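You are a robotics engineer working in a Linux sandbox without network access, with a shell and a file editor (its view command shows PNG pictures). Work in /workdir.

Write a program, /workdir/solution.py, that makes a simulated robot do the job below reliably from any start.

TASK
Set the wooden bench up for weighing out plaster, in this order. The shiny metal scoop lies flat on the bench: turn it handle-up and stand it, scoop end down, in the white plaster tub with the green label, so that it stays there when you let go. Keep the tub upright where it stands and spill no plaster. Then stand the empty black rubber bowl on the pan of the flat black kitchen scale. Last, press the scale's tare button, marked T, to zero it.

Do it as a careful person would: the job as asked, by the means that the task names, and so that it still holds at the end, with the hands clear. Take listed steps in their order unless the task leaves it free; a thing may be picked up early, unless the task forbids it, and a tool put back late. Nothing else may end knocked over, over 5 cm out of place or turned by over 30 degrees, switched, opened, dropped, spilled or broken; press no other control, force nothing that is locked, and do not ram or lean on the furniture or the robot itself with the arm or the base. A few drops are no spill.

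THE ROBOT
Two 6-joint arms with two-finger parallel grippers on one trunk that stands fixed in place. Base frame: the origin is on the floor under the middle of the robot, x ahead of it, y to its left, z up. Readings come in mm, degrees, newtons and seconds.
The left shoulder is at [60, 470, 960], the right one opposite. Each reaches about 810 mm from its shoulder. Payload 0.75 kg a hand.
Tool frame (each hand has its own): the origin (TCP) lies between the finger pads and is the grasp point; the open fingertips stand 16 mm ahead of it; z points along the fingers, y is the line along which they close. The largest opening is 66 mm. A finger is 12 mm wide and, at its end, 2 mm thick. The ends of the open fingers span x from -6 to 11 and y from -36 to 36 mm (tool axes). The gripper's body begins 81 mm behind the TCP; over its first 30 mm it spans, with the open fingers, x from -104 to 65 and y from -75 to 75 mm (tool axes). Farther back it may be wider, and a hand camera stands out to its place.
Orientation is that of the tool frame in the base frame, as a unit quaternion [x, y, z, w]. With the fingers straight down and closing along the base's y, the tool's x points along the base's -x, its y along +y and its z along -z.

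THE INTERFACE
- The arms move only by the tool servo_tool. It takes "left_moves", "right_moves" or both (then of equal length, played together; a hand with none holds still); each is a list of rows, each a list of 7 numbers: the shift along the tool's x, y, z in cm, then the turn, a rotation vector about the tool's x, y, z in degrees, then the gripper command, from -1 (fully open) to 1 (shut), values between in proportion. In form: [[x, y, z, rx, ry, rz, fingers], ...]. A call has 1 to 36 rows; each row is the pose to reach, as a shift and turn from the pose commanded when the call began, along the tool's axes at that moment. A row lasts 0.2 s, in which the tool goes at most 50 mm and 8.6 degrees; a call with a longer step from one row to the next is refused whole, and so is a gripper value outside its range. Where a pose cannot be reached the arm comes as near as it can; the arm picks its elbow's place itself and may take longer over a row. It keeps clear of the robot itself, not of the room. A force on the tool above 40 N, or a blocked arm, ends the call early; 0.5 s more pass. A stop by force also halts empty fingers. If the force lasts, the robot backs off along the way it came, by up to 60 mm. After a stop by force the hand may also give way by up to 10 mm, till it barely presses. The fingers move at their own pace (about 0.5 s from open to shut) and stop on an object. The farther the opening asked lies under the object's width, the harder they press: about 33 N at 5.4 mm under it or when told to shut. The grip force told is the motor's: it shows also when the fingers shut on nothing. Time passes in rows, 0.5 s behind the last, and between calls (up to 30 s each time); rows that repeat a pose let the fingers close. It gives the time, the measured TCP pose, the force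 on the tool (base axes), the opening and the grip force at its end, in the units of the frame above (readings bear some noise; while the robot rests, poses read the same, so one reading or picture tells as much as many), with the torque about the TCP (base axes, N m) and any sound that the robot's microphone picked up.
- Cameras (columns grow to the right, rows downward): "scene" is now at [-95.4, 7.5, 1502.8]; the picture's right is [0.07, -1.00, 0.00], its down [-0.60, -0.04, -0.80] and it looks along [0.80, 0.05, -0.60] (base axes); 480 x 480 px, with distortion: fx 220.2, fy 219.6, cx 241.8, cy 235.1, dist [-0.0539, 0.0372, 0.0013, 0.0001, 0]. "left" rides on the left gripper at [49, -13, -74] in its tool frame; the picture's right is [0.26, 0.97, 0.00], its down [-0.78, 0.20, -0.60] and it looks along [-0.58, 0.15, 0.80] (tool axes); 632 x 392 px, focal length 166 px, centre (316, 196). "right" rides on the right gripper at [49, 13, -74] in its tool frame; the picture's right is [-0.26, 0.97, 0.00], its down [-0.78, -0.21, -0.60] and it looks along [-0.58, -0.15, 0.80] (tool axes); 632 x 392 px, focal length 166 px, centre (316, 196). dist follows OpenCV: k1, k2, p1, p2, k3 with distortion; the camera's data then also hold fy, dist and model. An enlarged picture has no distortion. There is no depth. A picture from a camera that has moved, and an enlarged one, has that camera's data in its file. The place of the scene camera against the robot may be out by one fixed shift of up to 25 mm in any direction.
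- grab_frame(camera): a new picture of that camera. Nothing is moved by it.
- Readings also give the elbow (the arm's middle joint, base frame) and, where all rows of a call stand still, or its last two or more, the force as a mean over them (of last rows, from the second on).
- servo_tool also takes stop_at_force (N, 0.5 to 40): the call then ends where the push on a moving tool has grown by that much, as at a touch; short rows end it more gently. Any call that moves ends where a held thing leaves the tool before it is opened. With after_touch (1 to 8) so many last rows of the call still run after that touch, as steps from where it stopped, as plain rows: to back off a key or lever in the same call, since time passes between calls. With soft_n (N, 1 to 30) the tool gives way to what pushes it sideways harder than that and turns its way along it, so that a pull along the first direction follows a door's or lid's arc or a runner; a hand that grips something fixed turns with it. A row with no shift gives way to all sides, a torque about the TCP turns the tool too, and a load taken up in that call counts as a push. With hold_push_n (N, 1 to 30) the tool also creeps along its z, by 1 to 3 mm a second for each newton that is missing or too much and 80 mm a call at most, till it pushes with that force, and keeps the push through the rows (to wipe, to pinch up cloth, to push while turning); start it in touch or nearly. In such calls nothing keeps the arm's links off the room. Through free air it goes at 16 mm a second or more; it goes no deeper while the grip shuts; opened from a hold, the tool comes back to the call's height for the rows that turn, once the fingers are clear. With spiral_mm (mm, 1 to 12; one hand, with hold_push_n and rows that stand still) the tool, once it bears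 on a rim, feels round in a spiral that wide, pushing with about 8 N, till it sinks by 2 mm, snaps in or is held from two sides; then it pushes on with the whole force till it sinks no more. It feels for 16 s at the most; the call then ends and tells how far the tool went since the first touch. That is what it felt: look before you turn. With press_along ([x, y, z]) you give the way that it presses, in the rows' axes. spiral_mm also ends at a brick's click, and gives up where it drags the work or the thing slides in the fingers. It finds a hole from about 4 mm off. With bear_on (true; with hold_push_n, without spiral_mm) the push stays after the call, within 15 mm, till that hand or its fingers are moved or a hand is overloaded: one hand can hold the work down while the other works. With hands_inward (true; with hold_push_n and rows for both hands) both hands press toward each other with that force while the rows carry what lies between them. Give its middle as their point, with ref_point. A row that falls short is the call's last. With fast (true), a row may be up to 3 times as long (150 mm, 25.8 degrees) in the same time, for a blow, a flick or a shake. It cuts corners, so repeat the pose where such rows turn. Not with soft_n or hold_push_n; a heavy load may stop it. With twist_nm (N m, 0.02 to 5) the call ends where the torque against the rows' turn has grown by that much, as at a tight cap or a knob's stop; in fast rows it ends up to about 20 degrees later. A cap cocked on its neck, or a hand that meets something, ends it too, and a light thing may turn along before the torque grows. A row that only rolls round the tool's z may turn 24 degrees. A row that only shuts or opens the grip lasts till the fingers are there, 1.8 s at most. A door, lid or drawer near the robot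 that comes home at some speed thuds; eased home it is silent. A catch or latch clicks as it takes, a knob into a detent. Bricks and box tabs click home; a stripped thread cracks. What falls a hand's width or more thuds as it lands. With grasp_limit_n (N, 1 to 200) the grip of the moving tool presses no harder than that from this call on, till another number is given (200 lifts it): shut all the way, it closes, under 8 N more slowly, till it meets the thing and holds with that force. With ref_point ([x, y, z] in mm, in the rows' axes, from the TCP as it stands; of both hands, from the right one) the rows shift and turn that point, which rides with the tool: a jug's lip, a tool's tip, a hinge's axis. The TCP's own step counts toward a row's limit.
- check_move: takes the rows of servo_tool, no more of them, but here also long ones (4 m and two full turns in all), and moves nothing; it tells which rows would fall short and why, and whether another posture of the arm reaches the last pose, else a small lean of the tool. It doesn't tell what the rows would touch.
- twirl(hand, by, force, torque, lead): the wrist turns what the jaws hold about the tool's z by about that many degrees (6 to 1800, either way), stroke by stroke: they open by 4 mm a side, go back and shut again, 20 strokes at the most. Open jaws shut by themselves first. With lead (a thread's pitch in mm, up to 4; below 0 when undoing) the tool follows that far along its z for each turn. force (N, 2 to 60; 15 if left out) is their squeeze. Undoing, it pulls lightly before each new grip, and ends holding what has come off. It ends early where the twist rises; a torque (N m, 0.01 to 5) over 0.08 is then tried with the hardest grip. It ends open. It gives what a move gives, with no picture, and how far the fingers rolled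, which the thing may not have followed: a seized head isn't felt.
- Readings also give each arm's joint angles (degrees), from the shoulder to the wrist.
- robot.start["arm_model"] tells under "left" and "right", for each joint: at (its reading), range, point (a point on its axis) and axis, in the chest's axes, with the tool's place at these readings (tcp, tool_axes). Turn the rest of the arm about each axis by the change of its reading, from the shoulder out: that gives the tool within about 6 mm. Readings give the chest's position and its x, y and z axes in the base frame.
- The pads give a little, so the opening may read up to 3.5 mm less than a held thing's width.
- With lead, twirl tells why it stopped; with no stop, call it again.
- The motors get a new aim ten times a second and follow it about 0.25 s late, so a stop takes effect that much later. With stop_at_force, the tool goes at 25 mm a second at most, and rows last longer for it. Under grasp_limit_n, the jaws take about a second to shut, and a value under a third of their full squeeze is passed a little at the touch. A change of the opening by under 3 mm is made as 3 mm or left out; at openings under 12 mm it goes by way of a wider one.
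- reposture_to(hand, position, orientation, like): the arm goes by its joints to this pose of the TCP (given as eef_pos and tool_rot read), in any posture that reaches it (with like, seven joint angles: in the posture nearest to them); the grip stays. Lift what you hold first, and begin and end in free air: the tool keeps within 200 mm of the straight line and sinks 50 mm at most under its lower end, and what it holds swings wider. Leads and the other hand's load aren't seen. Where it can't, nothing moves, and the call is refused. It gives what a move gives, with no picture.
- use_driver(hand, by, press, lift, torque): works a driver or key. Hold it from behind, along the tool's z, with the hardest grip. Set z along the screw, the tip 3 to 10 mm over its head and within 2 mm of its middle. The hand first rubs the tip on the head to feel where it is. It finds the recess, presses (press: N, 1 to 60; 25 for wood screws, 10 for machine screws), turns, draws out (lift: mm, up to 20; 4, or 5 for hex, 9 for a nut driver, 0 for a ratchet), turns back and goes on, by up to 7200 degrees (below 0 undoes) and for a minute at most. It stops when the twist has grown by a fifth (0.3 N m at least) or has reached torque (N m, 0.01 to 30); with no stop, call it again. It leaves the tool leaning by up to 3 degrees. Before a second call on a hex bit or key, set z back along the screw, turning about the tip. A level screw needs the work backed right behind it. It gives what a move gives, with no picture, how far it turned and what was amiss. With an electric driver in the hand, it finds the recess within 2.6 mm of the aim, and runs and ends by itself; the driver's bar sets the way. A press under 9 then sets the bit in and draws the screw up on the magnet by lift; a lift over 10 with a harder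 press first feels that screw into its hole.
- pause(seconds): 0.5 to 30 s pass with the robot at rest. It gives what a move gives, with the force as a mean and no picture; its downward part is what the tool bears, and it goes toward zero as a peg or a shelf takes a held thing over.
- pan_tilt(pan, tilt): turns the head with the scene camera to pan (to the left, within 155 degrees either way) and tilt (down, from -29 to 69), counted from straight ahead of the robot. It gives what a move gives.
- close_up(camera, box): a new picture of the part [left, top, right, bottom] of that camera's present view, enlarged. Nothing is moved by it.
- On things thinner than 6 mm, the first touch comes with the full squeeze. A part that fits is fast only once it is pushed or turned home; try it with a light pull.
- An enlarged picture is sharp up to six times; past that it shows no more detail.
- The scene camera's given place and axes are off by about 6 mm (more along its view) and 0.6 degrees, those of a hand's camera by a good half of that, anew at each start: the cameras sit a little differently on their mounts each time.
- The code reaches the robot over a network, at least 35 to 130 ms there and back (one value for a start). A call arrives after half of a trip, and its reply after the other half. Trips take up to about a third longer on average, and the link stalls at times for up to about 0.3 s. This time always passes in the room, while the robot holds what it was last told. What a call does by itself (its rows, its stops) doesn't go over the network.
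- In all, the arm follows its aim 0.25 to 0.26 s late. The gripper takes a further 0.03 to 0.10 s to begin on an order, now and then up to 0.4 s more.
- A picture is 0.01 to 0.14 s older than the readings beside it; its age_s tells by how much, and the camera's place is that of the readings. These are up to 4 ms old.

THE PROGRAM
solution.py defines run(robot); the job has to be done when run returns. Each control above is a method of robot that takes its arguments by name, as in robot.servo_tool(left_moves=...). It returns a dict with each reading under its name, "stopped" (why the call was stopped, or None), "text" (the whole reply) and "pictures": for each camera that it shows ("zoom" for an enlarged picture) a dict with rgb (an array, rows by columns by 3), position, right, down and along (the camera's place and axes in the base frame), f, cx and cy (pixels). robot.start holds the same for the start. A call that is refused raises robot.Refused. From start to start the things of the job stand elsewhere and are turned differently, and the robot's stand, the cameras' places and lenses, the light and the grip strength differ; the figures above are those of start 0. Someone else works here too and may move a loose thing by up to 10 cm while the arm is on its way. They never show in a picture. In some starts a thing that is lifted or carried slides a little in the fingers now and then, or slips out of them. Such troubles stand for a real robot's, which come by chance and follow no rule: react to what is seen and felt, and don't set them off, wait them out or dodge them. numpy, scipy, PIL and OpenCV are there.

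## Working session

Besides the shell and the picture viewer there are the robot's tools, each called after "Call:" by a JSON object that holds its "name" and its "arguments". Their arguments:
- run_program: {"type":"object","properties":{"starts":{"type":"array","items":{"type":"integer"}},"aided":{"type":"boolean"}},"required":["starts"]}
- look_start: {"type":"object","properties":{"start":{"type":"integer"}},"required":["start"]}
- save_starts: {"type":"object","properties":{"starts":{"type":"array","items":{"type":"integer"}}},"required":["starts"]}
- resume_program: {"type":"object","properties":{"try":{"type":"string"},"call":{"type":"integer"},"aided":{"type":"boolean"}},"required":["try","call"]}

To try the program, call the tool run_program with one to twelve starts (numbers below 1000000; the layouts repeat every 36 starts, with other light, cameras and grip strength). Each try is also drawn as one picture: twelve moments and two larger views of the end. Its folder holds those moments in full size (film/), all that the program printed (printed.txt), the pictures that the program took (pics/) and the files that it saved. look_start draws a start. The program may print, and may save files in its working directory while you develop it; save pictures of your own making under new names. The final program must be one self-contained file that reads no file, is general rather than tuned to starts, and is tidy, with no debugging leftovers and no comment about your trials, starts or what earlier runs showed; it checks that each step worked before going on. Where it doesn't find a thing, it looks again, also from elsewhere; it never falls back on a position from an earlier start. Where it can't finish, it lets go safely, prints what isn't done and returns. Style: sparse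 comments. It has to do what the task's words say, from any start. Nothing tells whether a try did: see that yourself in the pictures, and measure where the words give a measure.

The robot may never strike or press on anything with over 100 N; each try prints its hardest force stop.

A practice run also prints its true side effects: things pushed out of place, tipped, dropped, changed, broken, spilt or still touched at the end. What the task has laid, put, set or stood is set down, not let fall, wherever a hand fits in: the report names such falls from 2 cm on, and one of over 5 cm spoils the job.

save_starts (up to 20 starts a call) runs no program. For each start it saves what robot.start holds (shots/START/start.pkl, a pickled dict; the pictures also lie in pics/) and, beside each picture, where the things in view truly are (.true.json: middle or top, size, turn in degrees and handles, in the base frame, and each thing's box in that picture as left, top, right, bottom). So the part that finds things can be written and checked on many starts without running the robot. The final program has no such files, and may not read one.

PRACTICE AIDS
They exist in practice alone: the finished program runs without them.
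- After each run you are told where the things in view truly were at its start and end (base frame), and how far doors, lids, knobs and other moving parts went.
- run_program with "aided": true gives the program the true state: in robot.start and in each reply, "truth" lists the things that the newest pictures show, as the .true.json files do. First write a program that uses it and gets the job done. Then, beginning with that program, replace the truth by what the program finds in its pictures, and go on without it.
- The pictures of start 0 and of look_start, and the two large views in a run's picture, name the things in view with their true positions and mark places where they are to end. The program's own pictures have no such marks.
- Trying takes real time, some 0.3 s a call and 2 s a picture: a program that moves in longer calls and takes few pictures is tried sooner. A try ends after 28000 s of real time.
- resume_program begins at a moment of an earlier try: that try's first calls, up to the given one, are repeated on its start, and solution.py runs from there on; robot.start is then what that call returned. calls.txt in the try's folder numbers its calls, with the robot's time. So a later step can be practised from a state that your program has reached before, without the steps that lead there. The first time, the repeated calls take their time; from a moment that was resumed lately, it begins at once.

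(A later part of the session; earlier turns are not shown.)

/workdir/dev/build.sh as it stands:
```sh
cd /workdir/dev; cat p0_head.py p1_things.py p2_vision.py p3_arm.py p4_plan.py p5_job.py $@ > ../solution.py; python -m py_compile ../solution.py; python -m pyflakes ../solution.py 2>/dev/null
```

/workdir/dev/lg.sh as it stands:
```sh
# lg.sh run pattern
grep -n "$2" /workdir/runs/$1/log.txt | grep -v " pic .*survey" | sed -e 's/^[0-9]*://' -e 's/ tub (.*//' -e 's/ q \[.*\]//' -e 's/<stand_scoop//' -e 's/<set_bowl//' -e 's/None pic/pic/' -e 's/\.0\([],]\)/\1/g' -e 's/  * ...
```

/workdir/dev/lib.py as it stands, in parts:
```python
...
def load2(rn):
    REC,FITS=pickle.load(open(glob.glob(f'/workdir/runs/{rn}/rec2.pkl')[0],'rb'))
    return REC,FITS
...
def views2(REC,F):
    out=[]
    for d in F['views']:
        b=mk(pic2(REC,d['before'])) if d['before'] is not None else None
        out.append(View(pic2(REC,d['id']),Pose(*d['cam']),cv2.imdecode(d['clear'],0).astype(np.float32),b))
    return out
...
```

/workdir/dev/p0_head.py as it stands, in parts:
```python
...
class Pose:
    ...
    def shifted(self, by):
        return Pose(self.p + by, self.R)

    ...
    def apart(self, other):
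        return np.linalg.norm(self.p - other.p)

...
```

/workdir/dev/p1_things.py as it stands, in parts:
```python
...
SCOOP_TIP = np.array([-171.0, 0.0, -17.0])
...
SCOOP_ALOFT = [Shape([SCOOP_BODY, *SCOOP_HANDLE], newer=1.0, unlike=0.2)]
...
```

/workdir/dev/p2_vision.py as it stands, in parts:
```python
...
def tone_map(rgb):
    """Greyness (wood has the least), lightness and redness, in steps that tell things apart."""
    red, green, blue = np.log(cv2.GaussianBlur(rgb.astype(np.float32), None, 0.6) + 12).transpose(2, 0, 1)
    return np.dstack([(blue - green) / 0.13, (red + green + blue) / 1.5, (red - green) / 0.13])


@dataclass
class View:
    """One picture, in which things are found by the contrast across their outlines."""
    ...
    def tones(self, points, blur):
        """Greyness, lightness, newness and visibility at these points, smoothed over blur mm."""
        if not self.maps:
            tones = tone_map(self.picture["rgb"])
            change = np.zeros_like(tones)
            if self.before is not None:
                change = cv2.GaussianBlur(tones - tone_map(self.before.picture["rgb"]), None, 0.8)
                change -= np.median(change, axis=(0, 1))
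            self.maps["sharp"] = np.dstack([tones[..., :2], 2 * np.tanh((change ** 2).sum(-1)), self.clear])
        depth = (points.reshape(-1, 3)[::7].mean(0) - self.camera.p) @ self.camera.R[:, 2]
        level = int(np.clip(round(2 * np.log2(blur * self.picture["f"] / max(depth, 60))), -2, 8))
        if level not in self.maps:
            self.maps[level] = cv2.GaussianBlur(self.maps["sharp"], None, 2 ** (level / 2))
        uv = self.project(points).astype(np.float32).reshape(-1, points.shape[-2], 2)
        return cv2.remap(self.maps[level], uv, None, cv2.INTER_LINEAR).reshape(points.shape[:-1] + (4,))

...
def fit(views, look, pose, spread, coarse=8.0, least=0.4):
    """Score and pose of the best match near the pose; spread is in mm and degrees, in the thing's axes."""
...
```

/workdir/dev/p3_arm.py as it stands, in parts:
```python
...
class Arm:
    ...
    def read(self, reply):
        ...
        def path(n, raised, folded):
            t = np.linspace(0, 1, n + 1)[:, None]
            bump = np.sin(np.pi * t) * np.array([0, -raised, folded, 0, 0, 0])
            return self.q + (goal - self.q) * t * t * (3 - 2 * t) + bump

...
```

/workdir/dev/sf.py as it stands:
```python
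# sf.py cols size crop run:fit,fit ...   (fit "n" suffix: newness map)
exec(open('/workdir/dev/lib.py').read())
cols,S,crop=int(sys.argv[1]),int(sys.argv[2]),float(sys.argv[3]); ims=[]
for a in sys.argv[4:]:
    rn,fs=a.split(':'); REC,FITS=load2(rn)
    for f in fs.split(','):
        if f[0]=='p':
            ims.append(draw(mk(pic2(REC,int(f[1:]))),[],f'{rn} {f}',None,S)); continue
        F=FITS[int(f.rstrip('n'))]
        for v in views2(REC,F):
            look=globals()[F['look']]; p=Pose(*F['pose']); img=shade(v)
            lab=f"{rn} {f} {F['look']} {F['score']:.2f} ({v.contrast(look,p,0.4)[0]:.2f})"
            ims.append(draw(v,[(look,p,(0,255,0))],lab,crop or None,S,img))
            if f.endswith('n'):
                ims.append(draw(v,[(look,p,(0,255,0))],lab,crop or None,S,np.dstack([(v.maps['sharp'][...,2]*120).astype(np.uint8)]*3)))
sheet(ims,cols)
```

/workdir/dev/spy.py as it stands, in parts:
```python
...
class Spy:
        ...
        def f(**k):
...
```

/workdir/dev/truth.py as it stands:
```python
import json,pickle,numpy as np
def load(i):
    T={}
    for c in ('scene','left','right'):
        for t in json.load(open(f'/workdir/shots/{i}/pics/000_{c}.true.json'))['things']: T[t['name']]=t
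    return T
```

```bash
cd /workdir/dev && export OMP_NUM_THREADS=1 OPENBLAS_NUM_THREADS=1 && ls ../runs/013_start19/film; sh lg.sh 013_start19 "scoop_stands\|held_scoop" | grep SCOOP; sh lg.sh 013_start6 "scoop_stands\|held_scoop" | grep SCOOP;  python sf.py 4 330 1.5 013_start19:44n,53n 013_start6:31n,43n
```

```text
00_0s.png
01_27s.png
02_51s.png
03_86s.png
04_110s.png
05_140s.png
06_168s.png
07_215s.png
08_278s.png
09_352s.png
10_417s.png
11_498s.png
 fit 44 held_scoop SCOOP_ALOFT 0.58 [ 618.5 262.5 1170.9] d [ 7.8 9.5 -2.8] [16.7 -0.4 4.4]
 fit 47 held_scoop SCOOP_ALOFT 0.54 [ 609.6 249.6 1160.7] d [ 0.8 -0.4 -4.6] [0.9 0.3 0.2]
 fit 48 held_scoop SCOOP_ALOFT 0.55 [ 615.9 252.7 1161.6] d [10.7 -2.1 0.1] [ 1.8 21.1 -2.4]
 fit 49 held_scoop SCOOP_ALOFT 0.54 [ 609.2 249.8 1164.8] d [-4.1 5.3 -2. ] [ 0.1 -18.6 5.9]
 fit 50 held_scoop SCOOP_ALOFT 0.55 [ 616. 252.6 1161.4] d [13.2 -5.9 5.4] [ 3.6 40.2 -8.2]
 fit 53 scoop_stands SCOOP_ALOFT 0.53 [ 573.1 267.1 1045.8] d [-35.3 17.6 -11.7] [ 3.8 -16.8 -0. ]
 fit 31 held_scoop SCOOP_ALOFT 0.53 [ 633.6 139.5 1178.9] d [ 4.9 13.8 4.6] [ 5.4 0.7 -2.4]
 fit 32 held_scoop SCOOP_ALOFT 0.52 [ 632.9 138.7 1179. ] d [8.5 6.4 6.5] [ 4.6 20.6 1.2]
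 fit 33 held_scoop SCOOP_ALOFT 0.53 [ 633.7 139.7 1179.2] d [ 0.6 20.8 5.9] [ 6.8 -19.1 -5.7]
 fit 34 held_scoop SCOOP_ALOFT 0.37 [ 598.7 163.4 1187.7] d [-21.8 25.4 19.5] [ 2.9 23.4 0.5]
 fit 37 held_scoop SCOOP_ALOFT 0.49 [ 626.3 123.8 1165. ] d [-0.4 0.7 0.7] [ 1.8 -0.7 0.3]
 fit 38 held_scoop SCOOP_ALOFT 0.49 [ 625.9 123.6 1164.3] d [ 4.4 -6.9 5.3] [ 4.6 19.6 2. ]
 fit 39 held_scoop SCOOP_ALOFT 0.5 [ 626.8 124.3 1165.3] d [-5.5 9.7 -0.9] [ 4.4 -20.4 -1.2]
 fit 40 held_scoop SCOOP_ALOFT 0.49 [ 625. 123.4 1164. ] d [ 7.4 -12.5 13. ] [ 4.6 39.5 3. ]
 fit 43 scoop_stands SCOOP_ALOFT 0.66 [ 604.8 153. 1040.3] d [-20. 31.5 -10.3] [ 8.2 -20.6 1.4]
```

View /workdir/m.png

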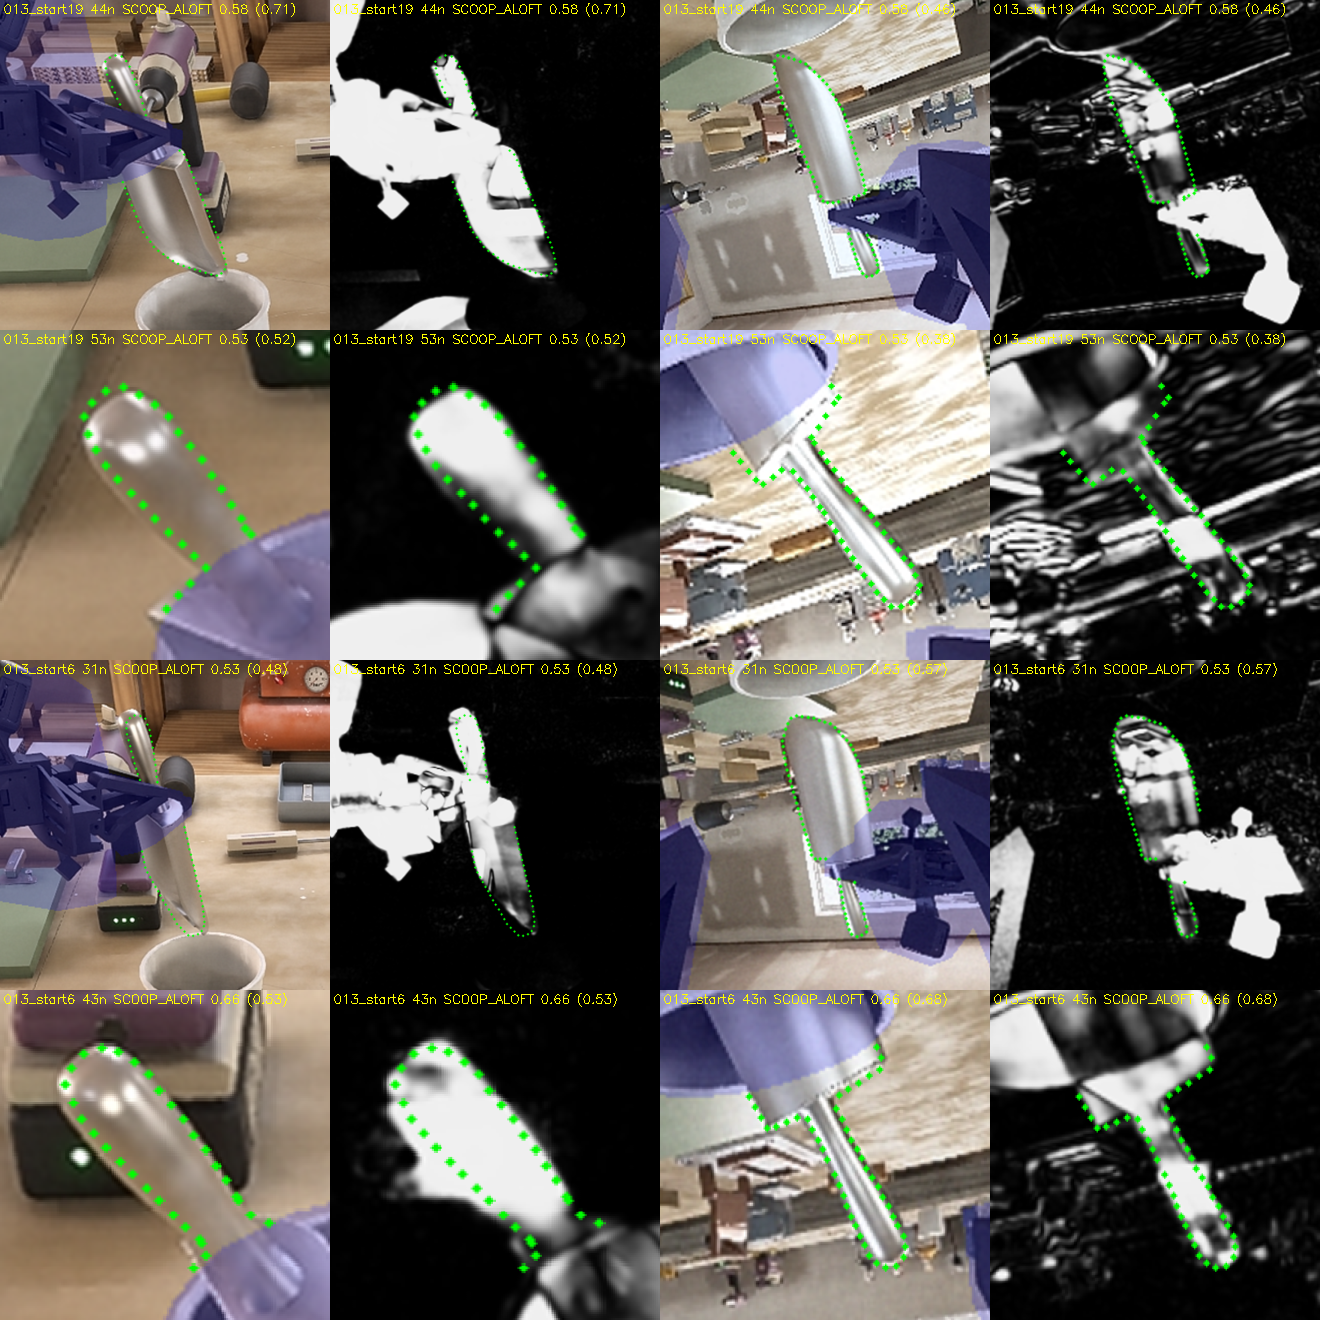

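```bash
cd /workdir/dev && export OMP_NUM_THREADS=1 OPENBLAS_NUM_THREADS=1 && python - <<'E'
s=open('p2_vision.py').read()
s=s.replace('''@dataclass
class View:''','''def newness(tones, before):
    """How much each pixel has changed, allowing for a camera that has crept."""
    (dx, dy), _ = cv2.phaseCorrelate(*(cv2.GaussianBlur(t[..., 1], None, 1.0) for t in (before, tones)),
                                     cv2.createHanningWindow(tones.shape[1::-1], cv2.CV_32F))
    before = cv2.warpAffine(before, np.array([[1, 0, dx], [0, 1, dy]]), None, borderMode=cv2.BORDER_REPLICATE)
    change = cv2.GaussianBlur(tones - before, None, 0.8)
    change = ((change - np.median(change, axis=(0, 1))) ** 2).sum(-1)
    edges = sum(cv2.GaussianBlur(slope ** 2, None, 1.5).sum(-1) for slope in np.gradient(before, axis=(0, 1)))
    return GAIN * np.log1p(np.minimum(change / (FLOOR * np.median(change) + EDGE * edges), CAP))
GAIN, FLOOR, EDGE, CAP = 0.8, 6, 0.5, 40


@dataclass
class View:''',1)
s=s.replace('''            change = np.zeros_like(tones)
            if self.before is not None:
                change = cv2.GaussianBlur(tones - tone_map(self.before.picture["rgb"]), None, 0.8)
                change -= np.median(change, axis=(0, 1))
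            self.maps["sharp"] = np.dstack([tones[..., :2], 2 * np.tanh((change ** 2).sum(-1)), self.clear])
''','''            new = newness(tones, tone_map(self.before.picture["rgb"])) if self.before else 0 * self.clear
            self.maps["sharp"] = np.dstack([tones[..., :2], new, self.clear]).astype(np.float32)
''')
open('p2_vision.py','w').write(s)
E
cat > t16.py <<'E'
exec(open('/workdir/dev/lib.py').read())
cases=[]
for rn in sorted(os.listdir('/workdir/runs')):
    if not os.path.exists(f'/workdir/runs/{rn}/rec2.pkl'): continue
    REC,FITS=load2(rn); G={}
    for F in FITS:
        if F['look']=='SCOOP_ALOFT': G.setdefault(F['views'][0]['id'],[]).append(F)
    for k,fs in G.items():
        F=max(fs,key=lambda f:f['score'])
        if F['score']>0.37: cases.append((rn,k,REC,F))
rng=np.random.default_rng(1)
for prm in [eval(a) for a in sys.argv[1:]]:
    GAIN, FLOOR, EDGE, CAP = prm; out=[]
    for rn,k,REC,F in cases:
        V=views2(REC,F); a,kw=F['args']; p0=Pose(*F['pose'])
        s,p=fit(V,SCOOP_ALOFT,p0,*a,**kw)
        fl=[]
        for d in ([0,70,0],[0,-70,0],[70,0,0],[-70,0,0]):
            s2,p2=fit(V,SCOOP_ALOFT,p0.shifted(np.array(d,float)),*a,**kw)
            if p2.apart(p)>20: fl.append(s2)
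        out.append((s,max(fl,default=0),np.linalg.norm(p(SCOOP_TIP)-p0(SCOOP_TIP))))
    o=np.array(out); print(prm,' '.join(f'{a:.2f}/{b:.2f}' for a,b,c in out),'gap',round((o[:,0]-o[:,1]).mean(),3),round(o[:,0].min()-o[:,1].max(),3),'tip',o[:,2].max().round(1),flush=True)
E
time python t16.py "(0.8,6,0.5,40)" "(0.6,6,0.5,100)" "(1,10,0.2,20)" "(1,20,0.2,20)" "(1,3,0.1,20)"; python sf.py 4 330 1.5 013_start19:44n,53n 013_start6:31n,43n
```

```text
(0.8, 6, 0.5, 40) 0.66/0.00 0.52/0.00 0.57/0.00 0.54/0.00 0.59/0.00 0.72/0.00 0.71/0.00 0.78/0.00 0.70/0.00 0.66/0.00 0.70/0.37 0.63/0.45 0.65/0.43 0.73/0.00 gap 0.566 0.076 tip 3.7
(0.6, 6, 0.5, 100) 0.59/0.00 0.47/0.00 0.51/0.15 0.49/0.00 0.55/0.00 0.66/0.00 0.65/0.00 0.72/0.00 0.64/0.00 0.62/0.00 0.65/0.33 0.57/0.39 0.58/0.42 0.67/0.00 gap 0.506 0.045 tip 3.5
(1, 10, 0.2, 20) 0.67/0.00 0.54/0.00 0.58/0.00 0.54/0.00 0.61/0.00 0.76/0.00 0.74/0.00 0.80/0.00 0.74/0.00 0.68/0.00 0.71/0.39 0.66/0.47 0.67/0.00 0.74/0.00 gap 0.612 0.07 tip 3.8
(1, 20, 0.2, 20) 0.60/0.00 0.48/0.00 0.52/0.52 0.48/0.53 0.59/0.00 0.72/0.00 0.69/0.00 0.78/0.00 0.70/0.00 0.66/0.00 0.68/0.36 0.61/0.42 0.61/0.43 0.72/0.00 gap 0.469 -0.049 tip 3.2
(1, 3, 0.1, 20) 0.72/0.00 0.60/0.00 0.65/0.00 0.60/0.00 0.60/0.00 0.79/0.00 0.77/0.00 0.77/0.00 0.76/0.00 0.70/0.00 0.71/0.37 0.73/0.61 0.73/0.00 0.71/0.00 gap 0.633 -0.015 tip 7.3
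real	1m20.783s
user	1m20.312s
sys	0m0.600s
```

View /workdir/m.png

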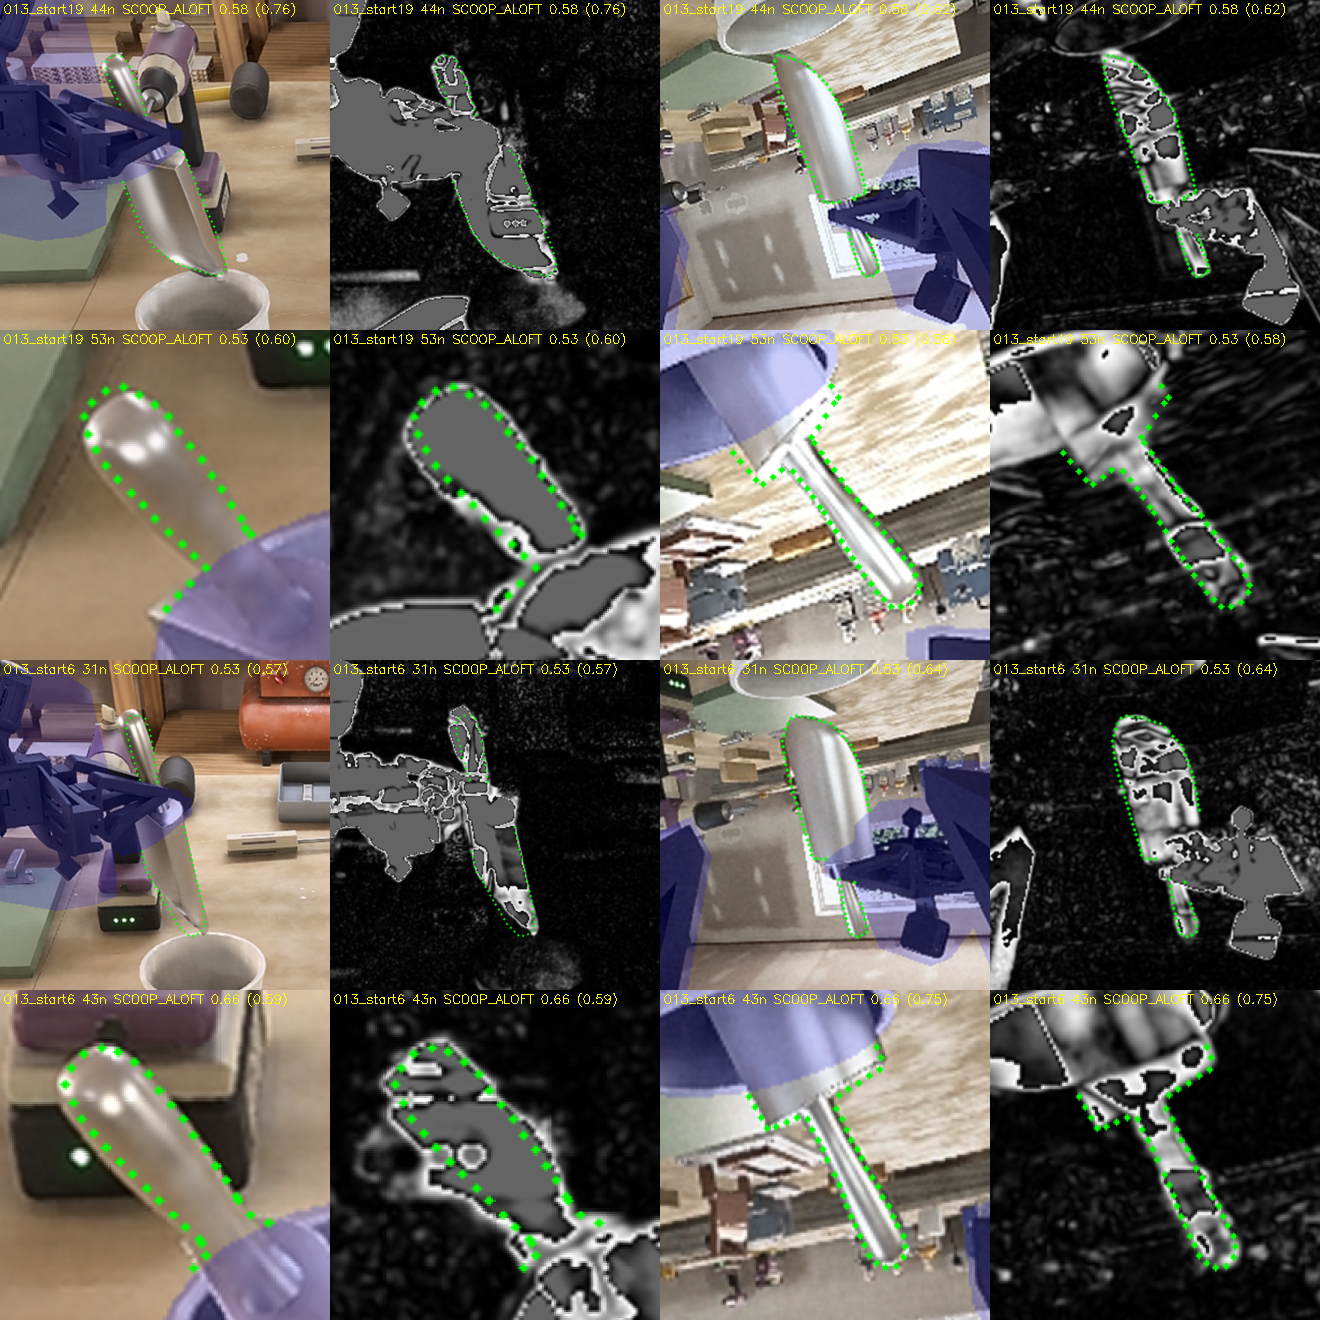

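```bash
cd /workdir && grep -h -i "left the tool" -r runs/*/printed.txt runs/*/calls.txt | cut -c1-420 | head -5; grep -h "NOTE" runs/01[0-3]*/printed.txt | cut -c1-330 | head; cat dev/t_plan.py
```

```text
   NOTE 92  ['stopped in row 5 (left hand): the held thing left the tool; the commanded pose is now the measured one']
   NOTE 48 feel<stand_scoop ['stops so far: 1, the hardest at 40 N', 'stopped in row 4 (left hand): the force on the tool passed its limit at 40 N (the readings are from after the stop); the commanded pose is now the measured one']
   NOTE 49 stand_scoop ['stops so far: 1, the hardest at 40 N']
   NOTE 50 reposture<travel<put_down ['stops so far: 1, the hardest at 40 N']
   NOTE 51 travel<put_down<let_go ['stops so far: 1, the hardest at 40 N']
   NOTE 52 travel<put_down<let_go ['stops so far: 1, the hardest at 40 N']
   NOTE 53 reach<put_down<let_go ['stops so far: 1, the hardest at 40 N']
   NOTE 54 reach<put_down<let_go ['stops so far: 1, the hardest at 40 N']
   NOTE 55 reach<put_down<let_go ['stops so far: 1, the hardest at 40 N']
   NOTE 56 feel<put_down<let_go ['stops so far: 1, the hardest at 40 N']
   NOTE 57 feel<put_down<let_go ['stops so far: 1, the hardest at 40 N']
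exec(open('/workdir/dev/lib.py').read())
from truth import load
class Rb: pass
np.set_printoptions(precision=0,suppress=True)
for i in range(int(sys.argv[1]),36,2):
    r=Rb(); r.start=pickle.load(open(f'../shots/{i}/start.pkl','rb'))
    L=Arm(r,'left'); R=Arm(r,'right'); T=load(i)
    sc,tub,bowl,scale=[tpose(T,n) for n in ('scoop','tub','bowl','scale')]
    pt=(*tub.p[:2],63,981); pb=(*bowl.p[:2],63,940); ps=(*scale.p[:2],120,900); P=[pt,pb,ps]
    t0=time.time()
    c,g=plan_scoop(L,sc,tub,P); o=f'{i} scoop {c:.1f} '
    far=lambda g,sc:f'a{g.pitch/DEG:.0f} b{g.lean/DEG:.0f} far{g.on(sc)(hand_points(50))[:,0].max():.0f} dep{(g.on(sc).inverse()(sc([-22,0,0])))[2]:.0f}'
    if c>9:
        c,g=plan_any_grip(L,sc,P); o+=f' ANY {c:.1f} '+far(g,sc)
        L.load=Load(SCOOP_HULL,g.on(sc).inverse()@sc,sc,50)
        sc=plan_laying(L,tub,P)
        c,g=plan_scoop(L,sc,tub,P); o+=f' lay {sc.p[:2]} {heading(sc.R[:,0])/DEG:.0f} -> {c:.1f} '
    o+=far(g,sc)
    c,b=plan_standing(L,tub,g.on(sc).inverse()@sc,P); o+=f' stand {c:.1f} {b/DEG:.0f}'
    w=plan_watch(R,tub); o+=f' watch {heading(w.R[:,2])/DEG:.0f} {np.linalg.norm((w.p-tub.p)[:2]):.0f} {R.strain(w):.1f} {R.joints(w)[3:]/DEG}'
    t1=time.time()
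    P=[(*tub.p[:2],80,1110)]
    c,g=plan_bowl(R,bowl,scale(PAN),P); w=g.on(bowl)
    o+=f' | bowl {c:.1f} sw{g.swing/DEG:.0f} l{g.lean/DEG:.0f} far{w(hand_points(50))[:,0].max():.0f} press {plan_press(R,scale(BUTTON),[(*scale(PAN)[:2],63,958)])[0]:.1f} t {t1-t0:.1f} {time.time()-t1:.1f}'
    print(o,flush=True)
```

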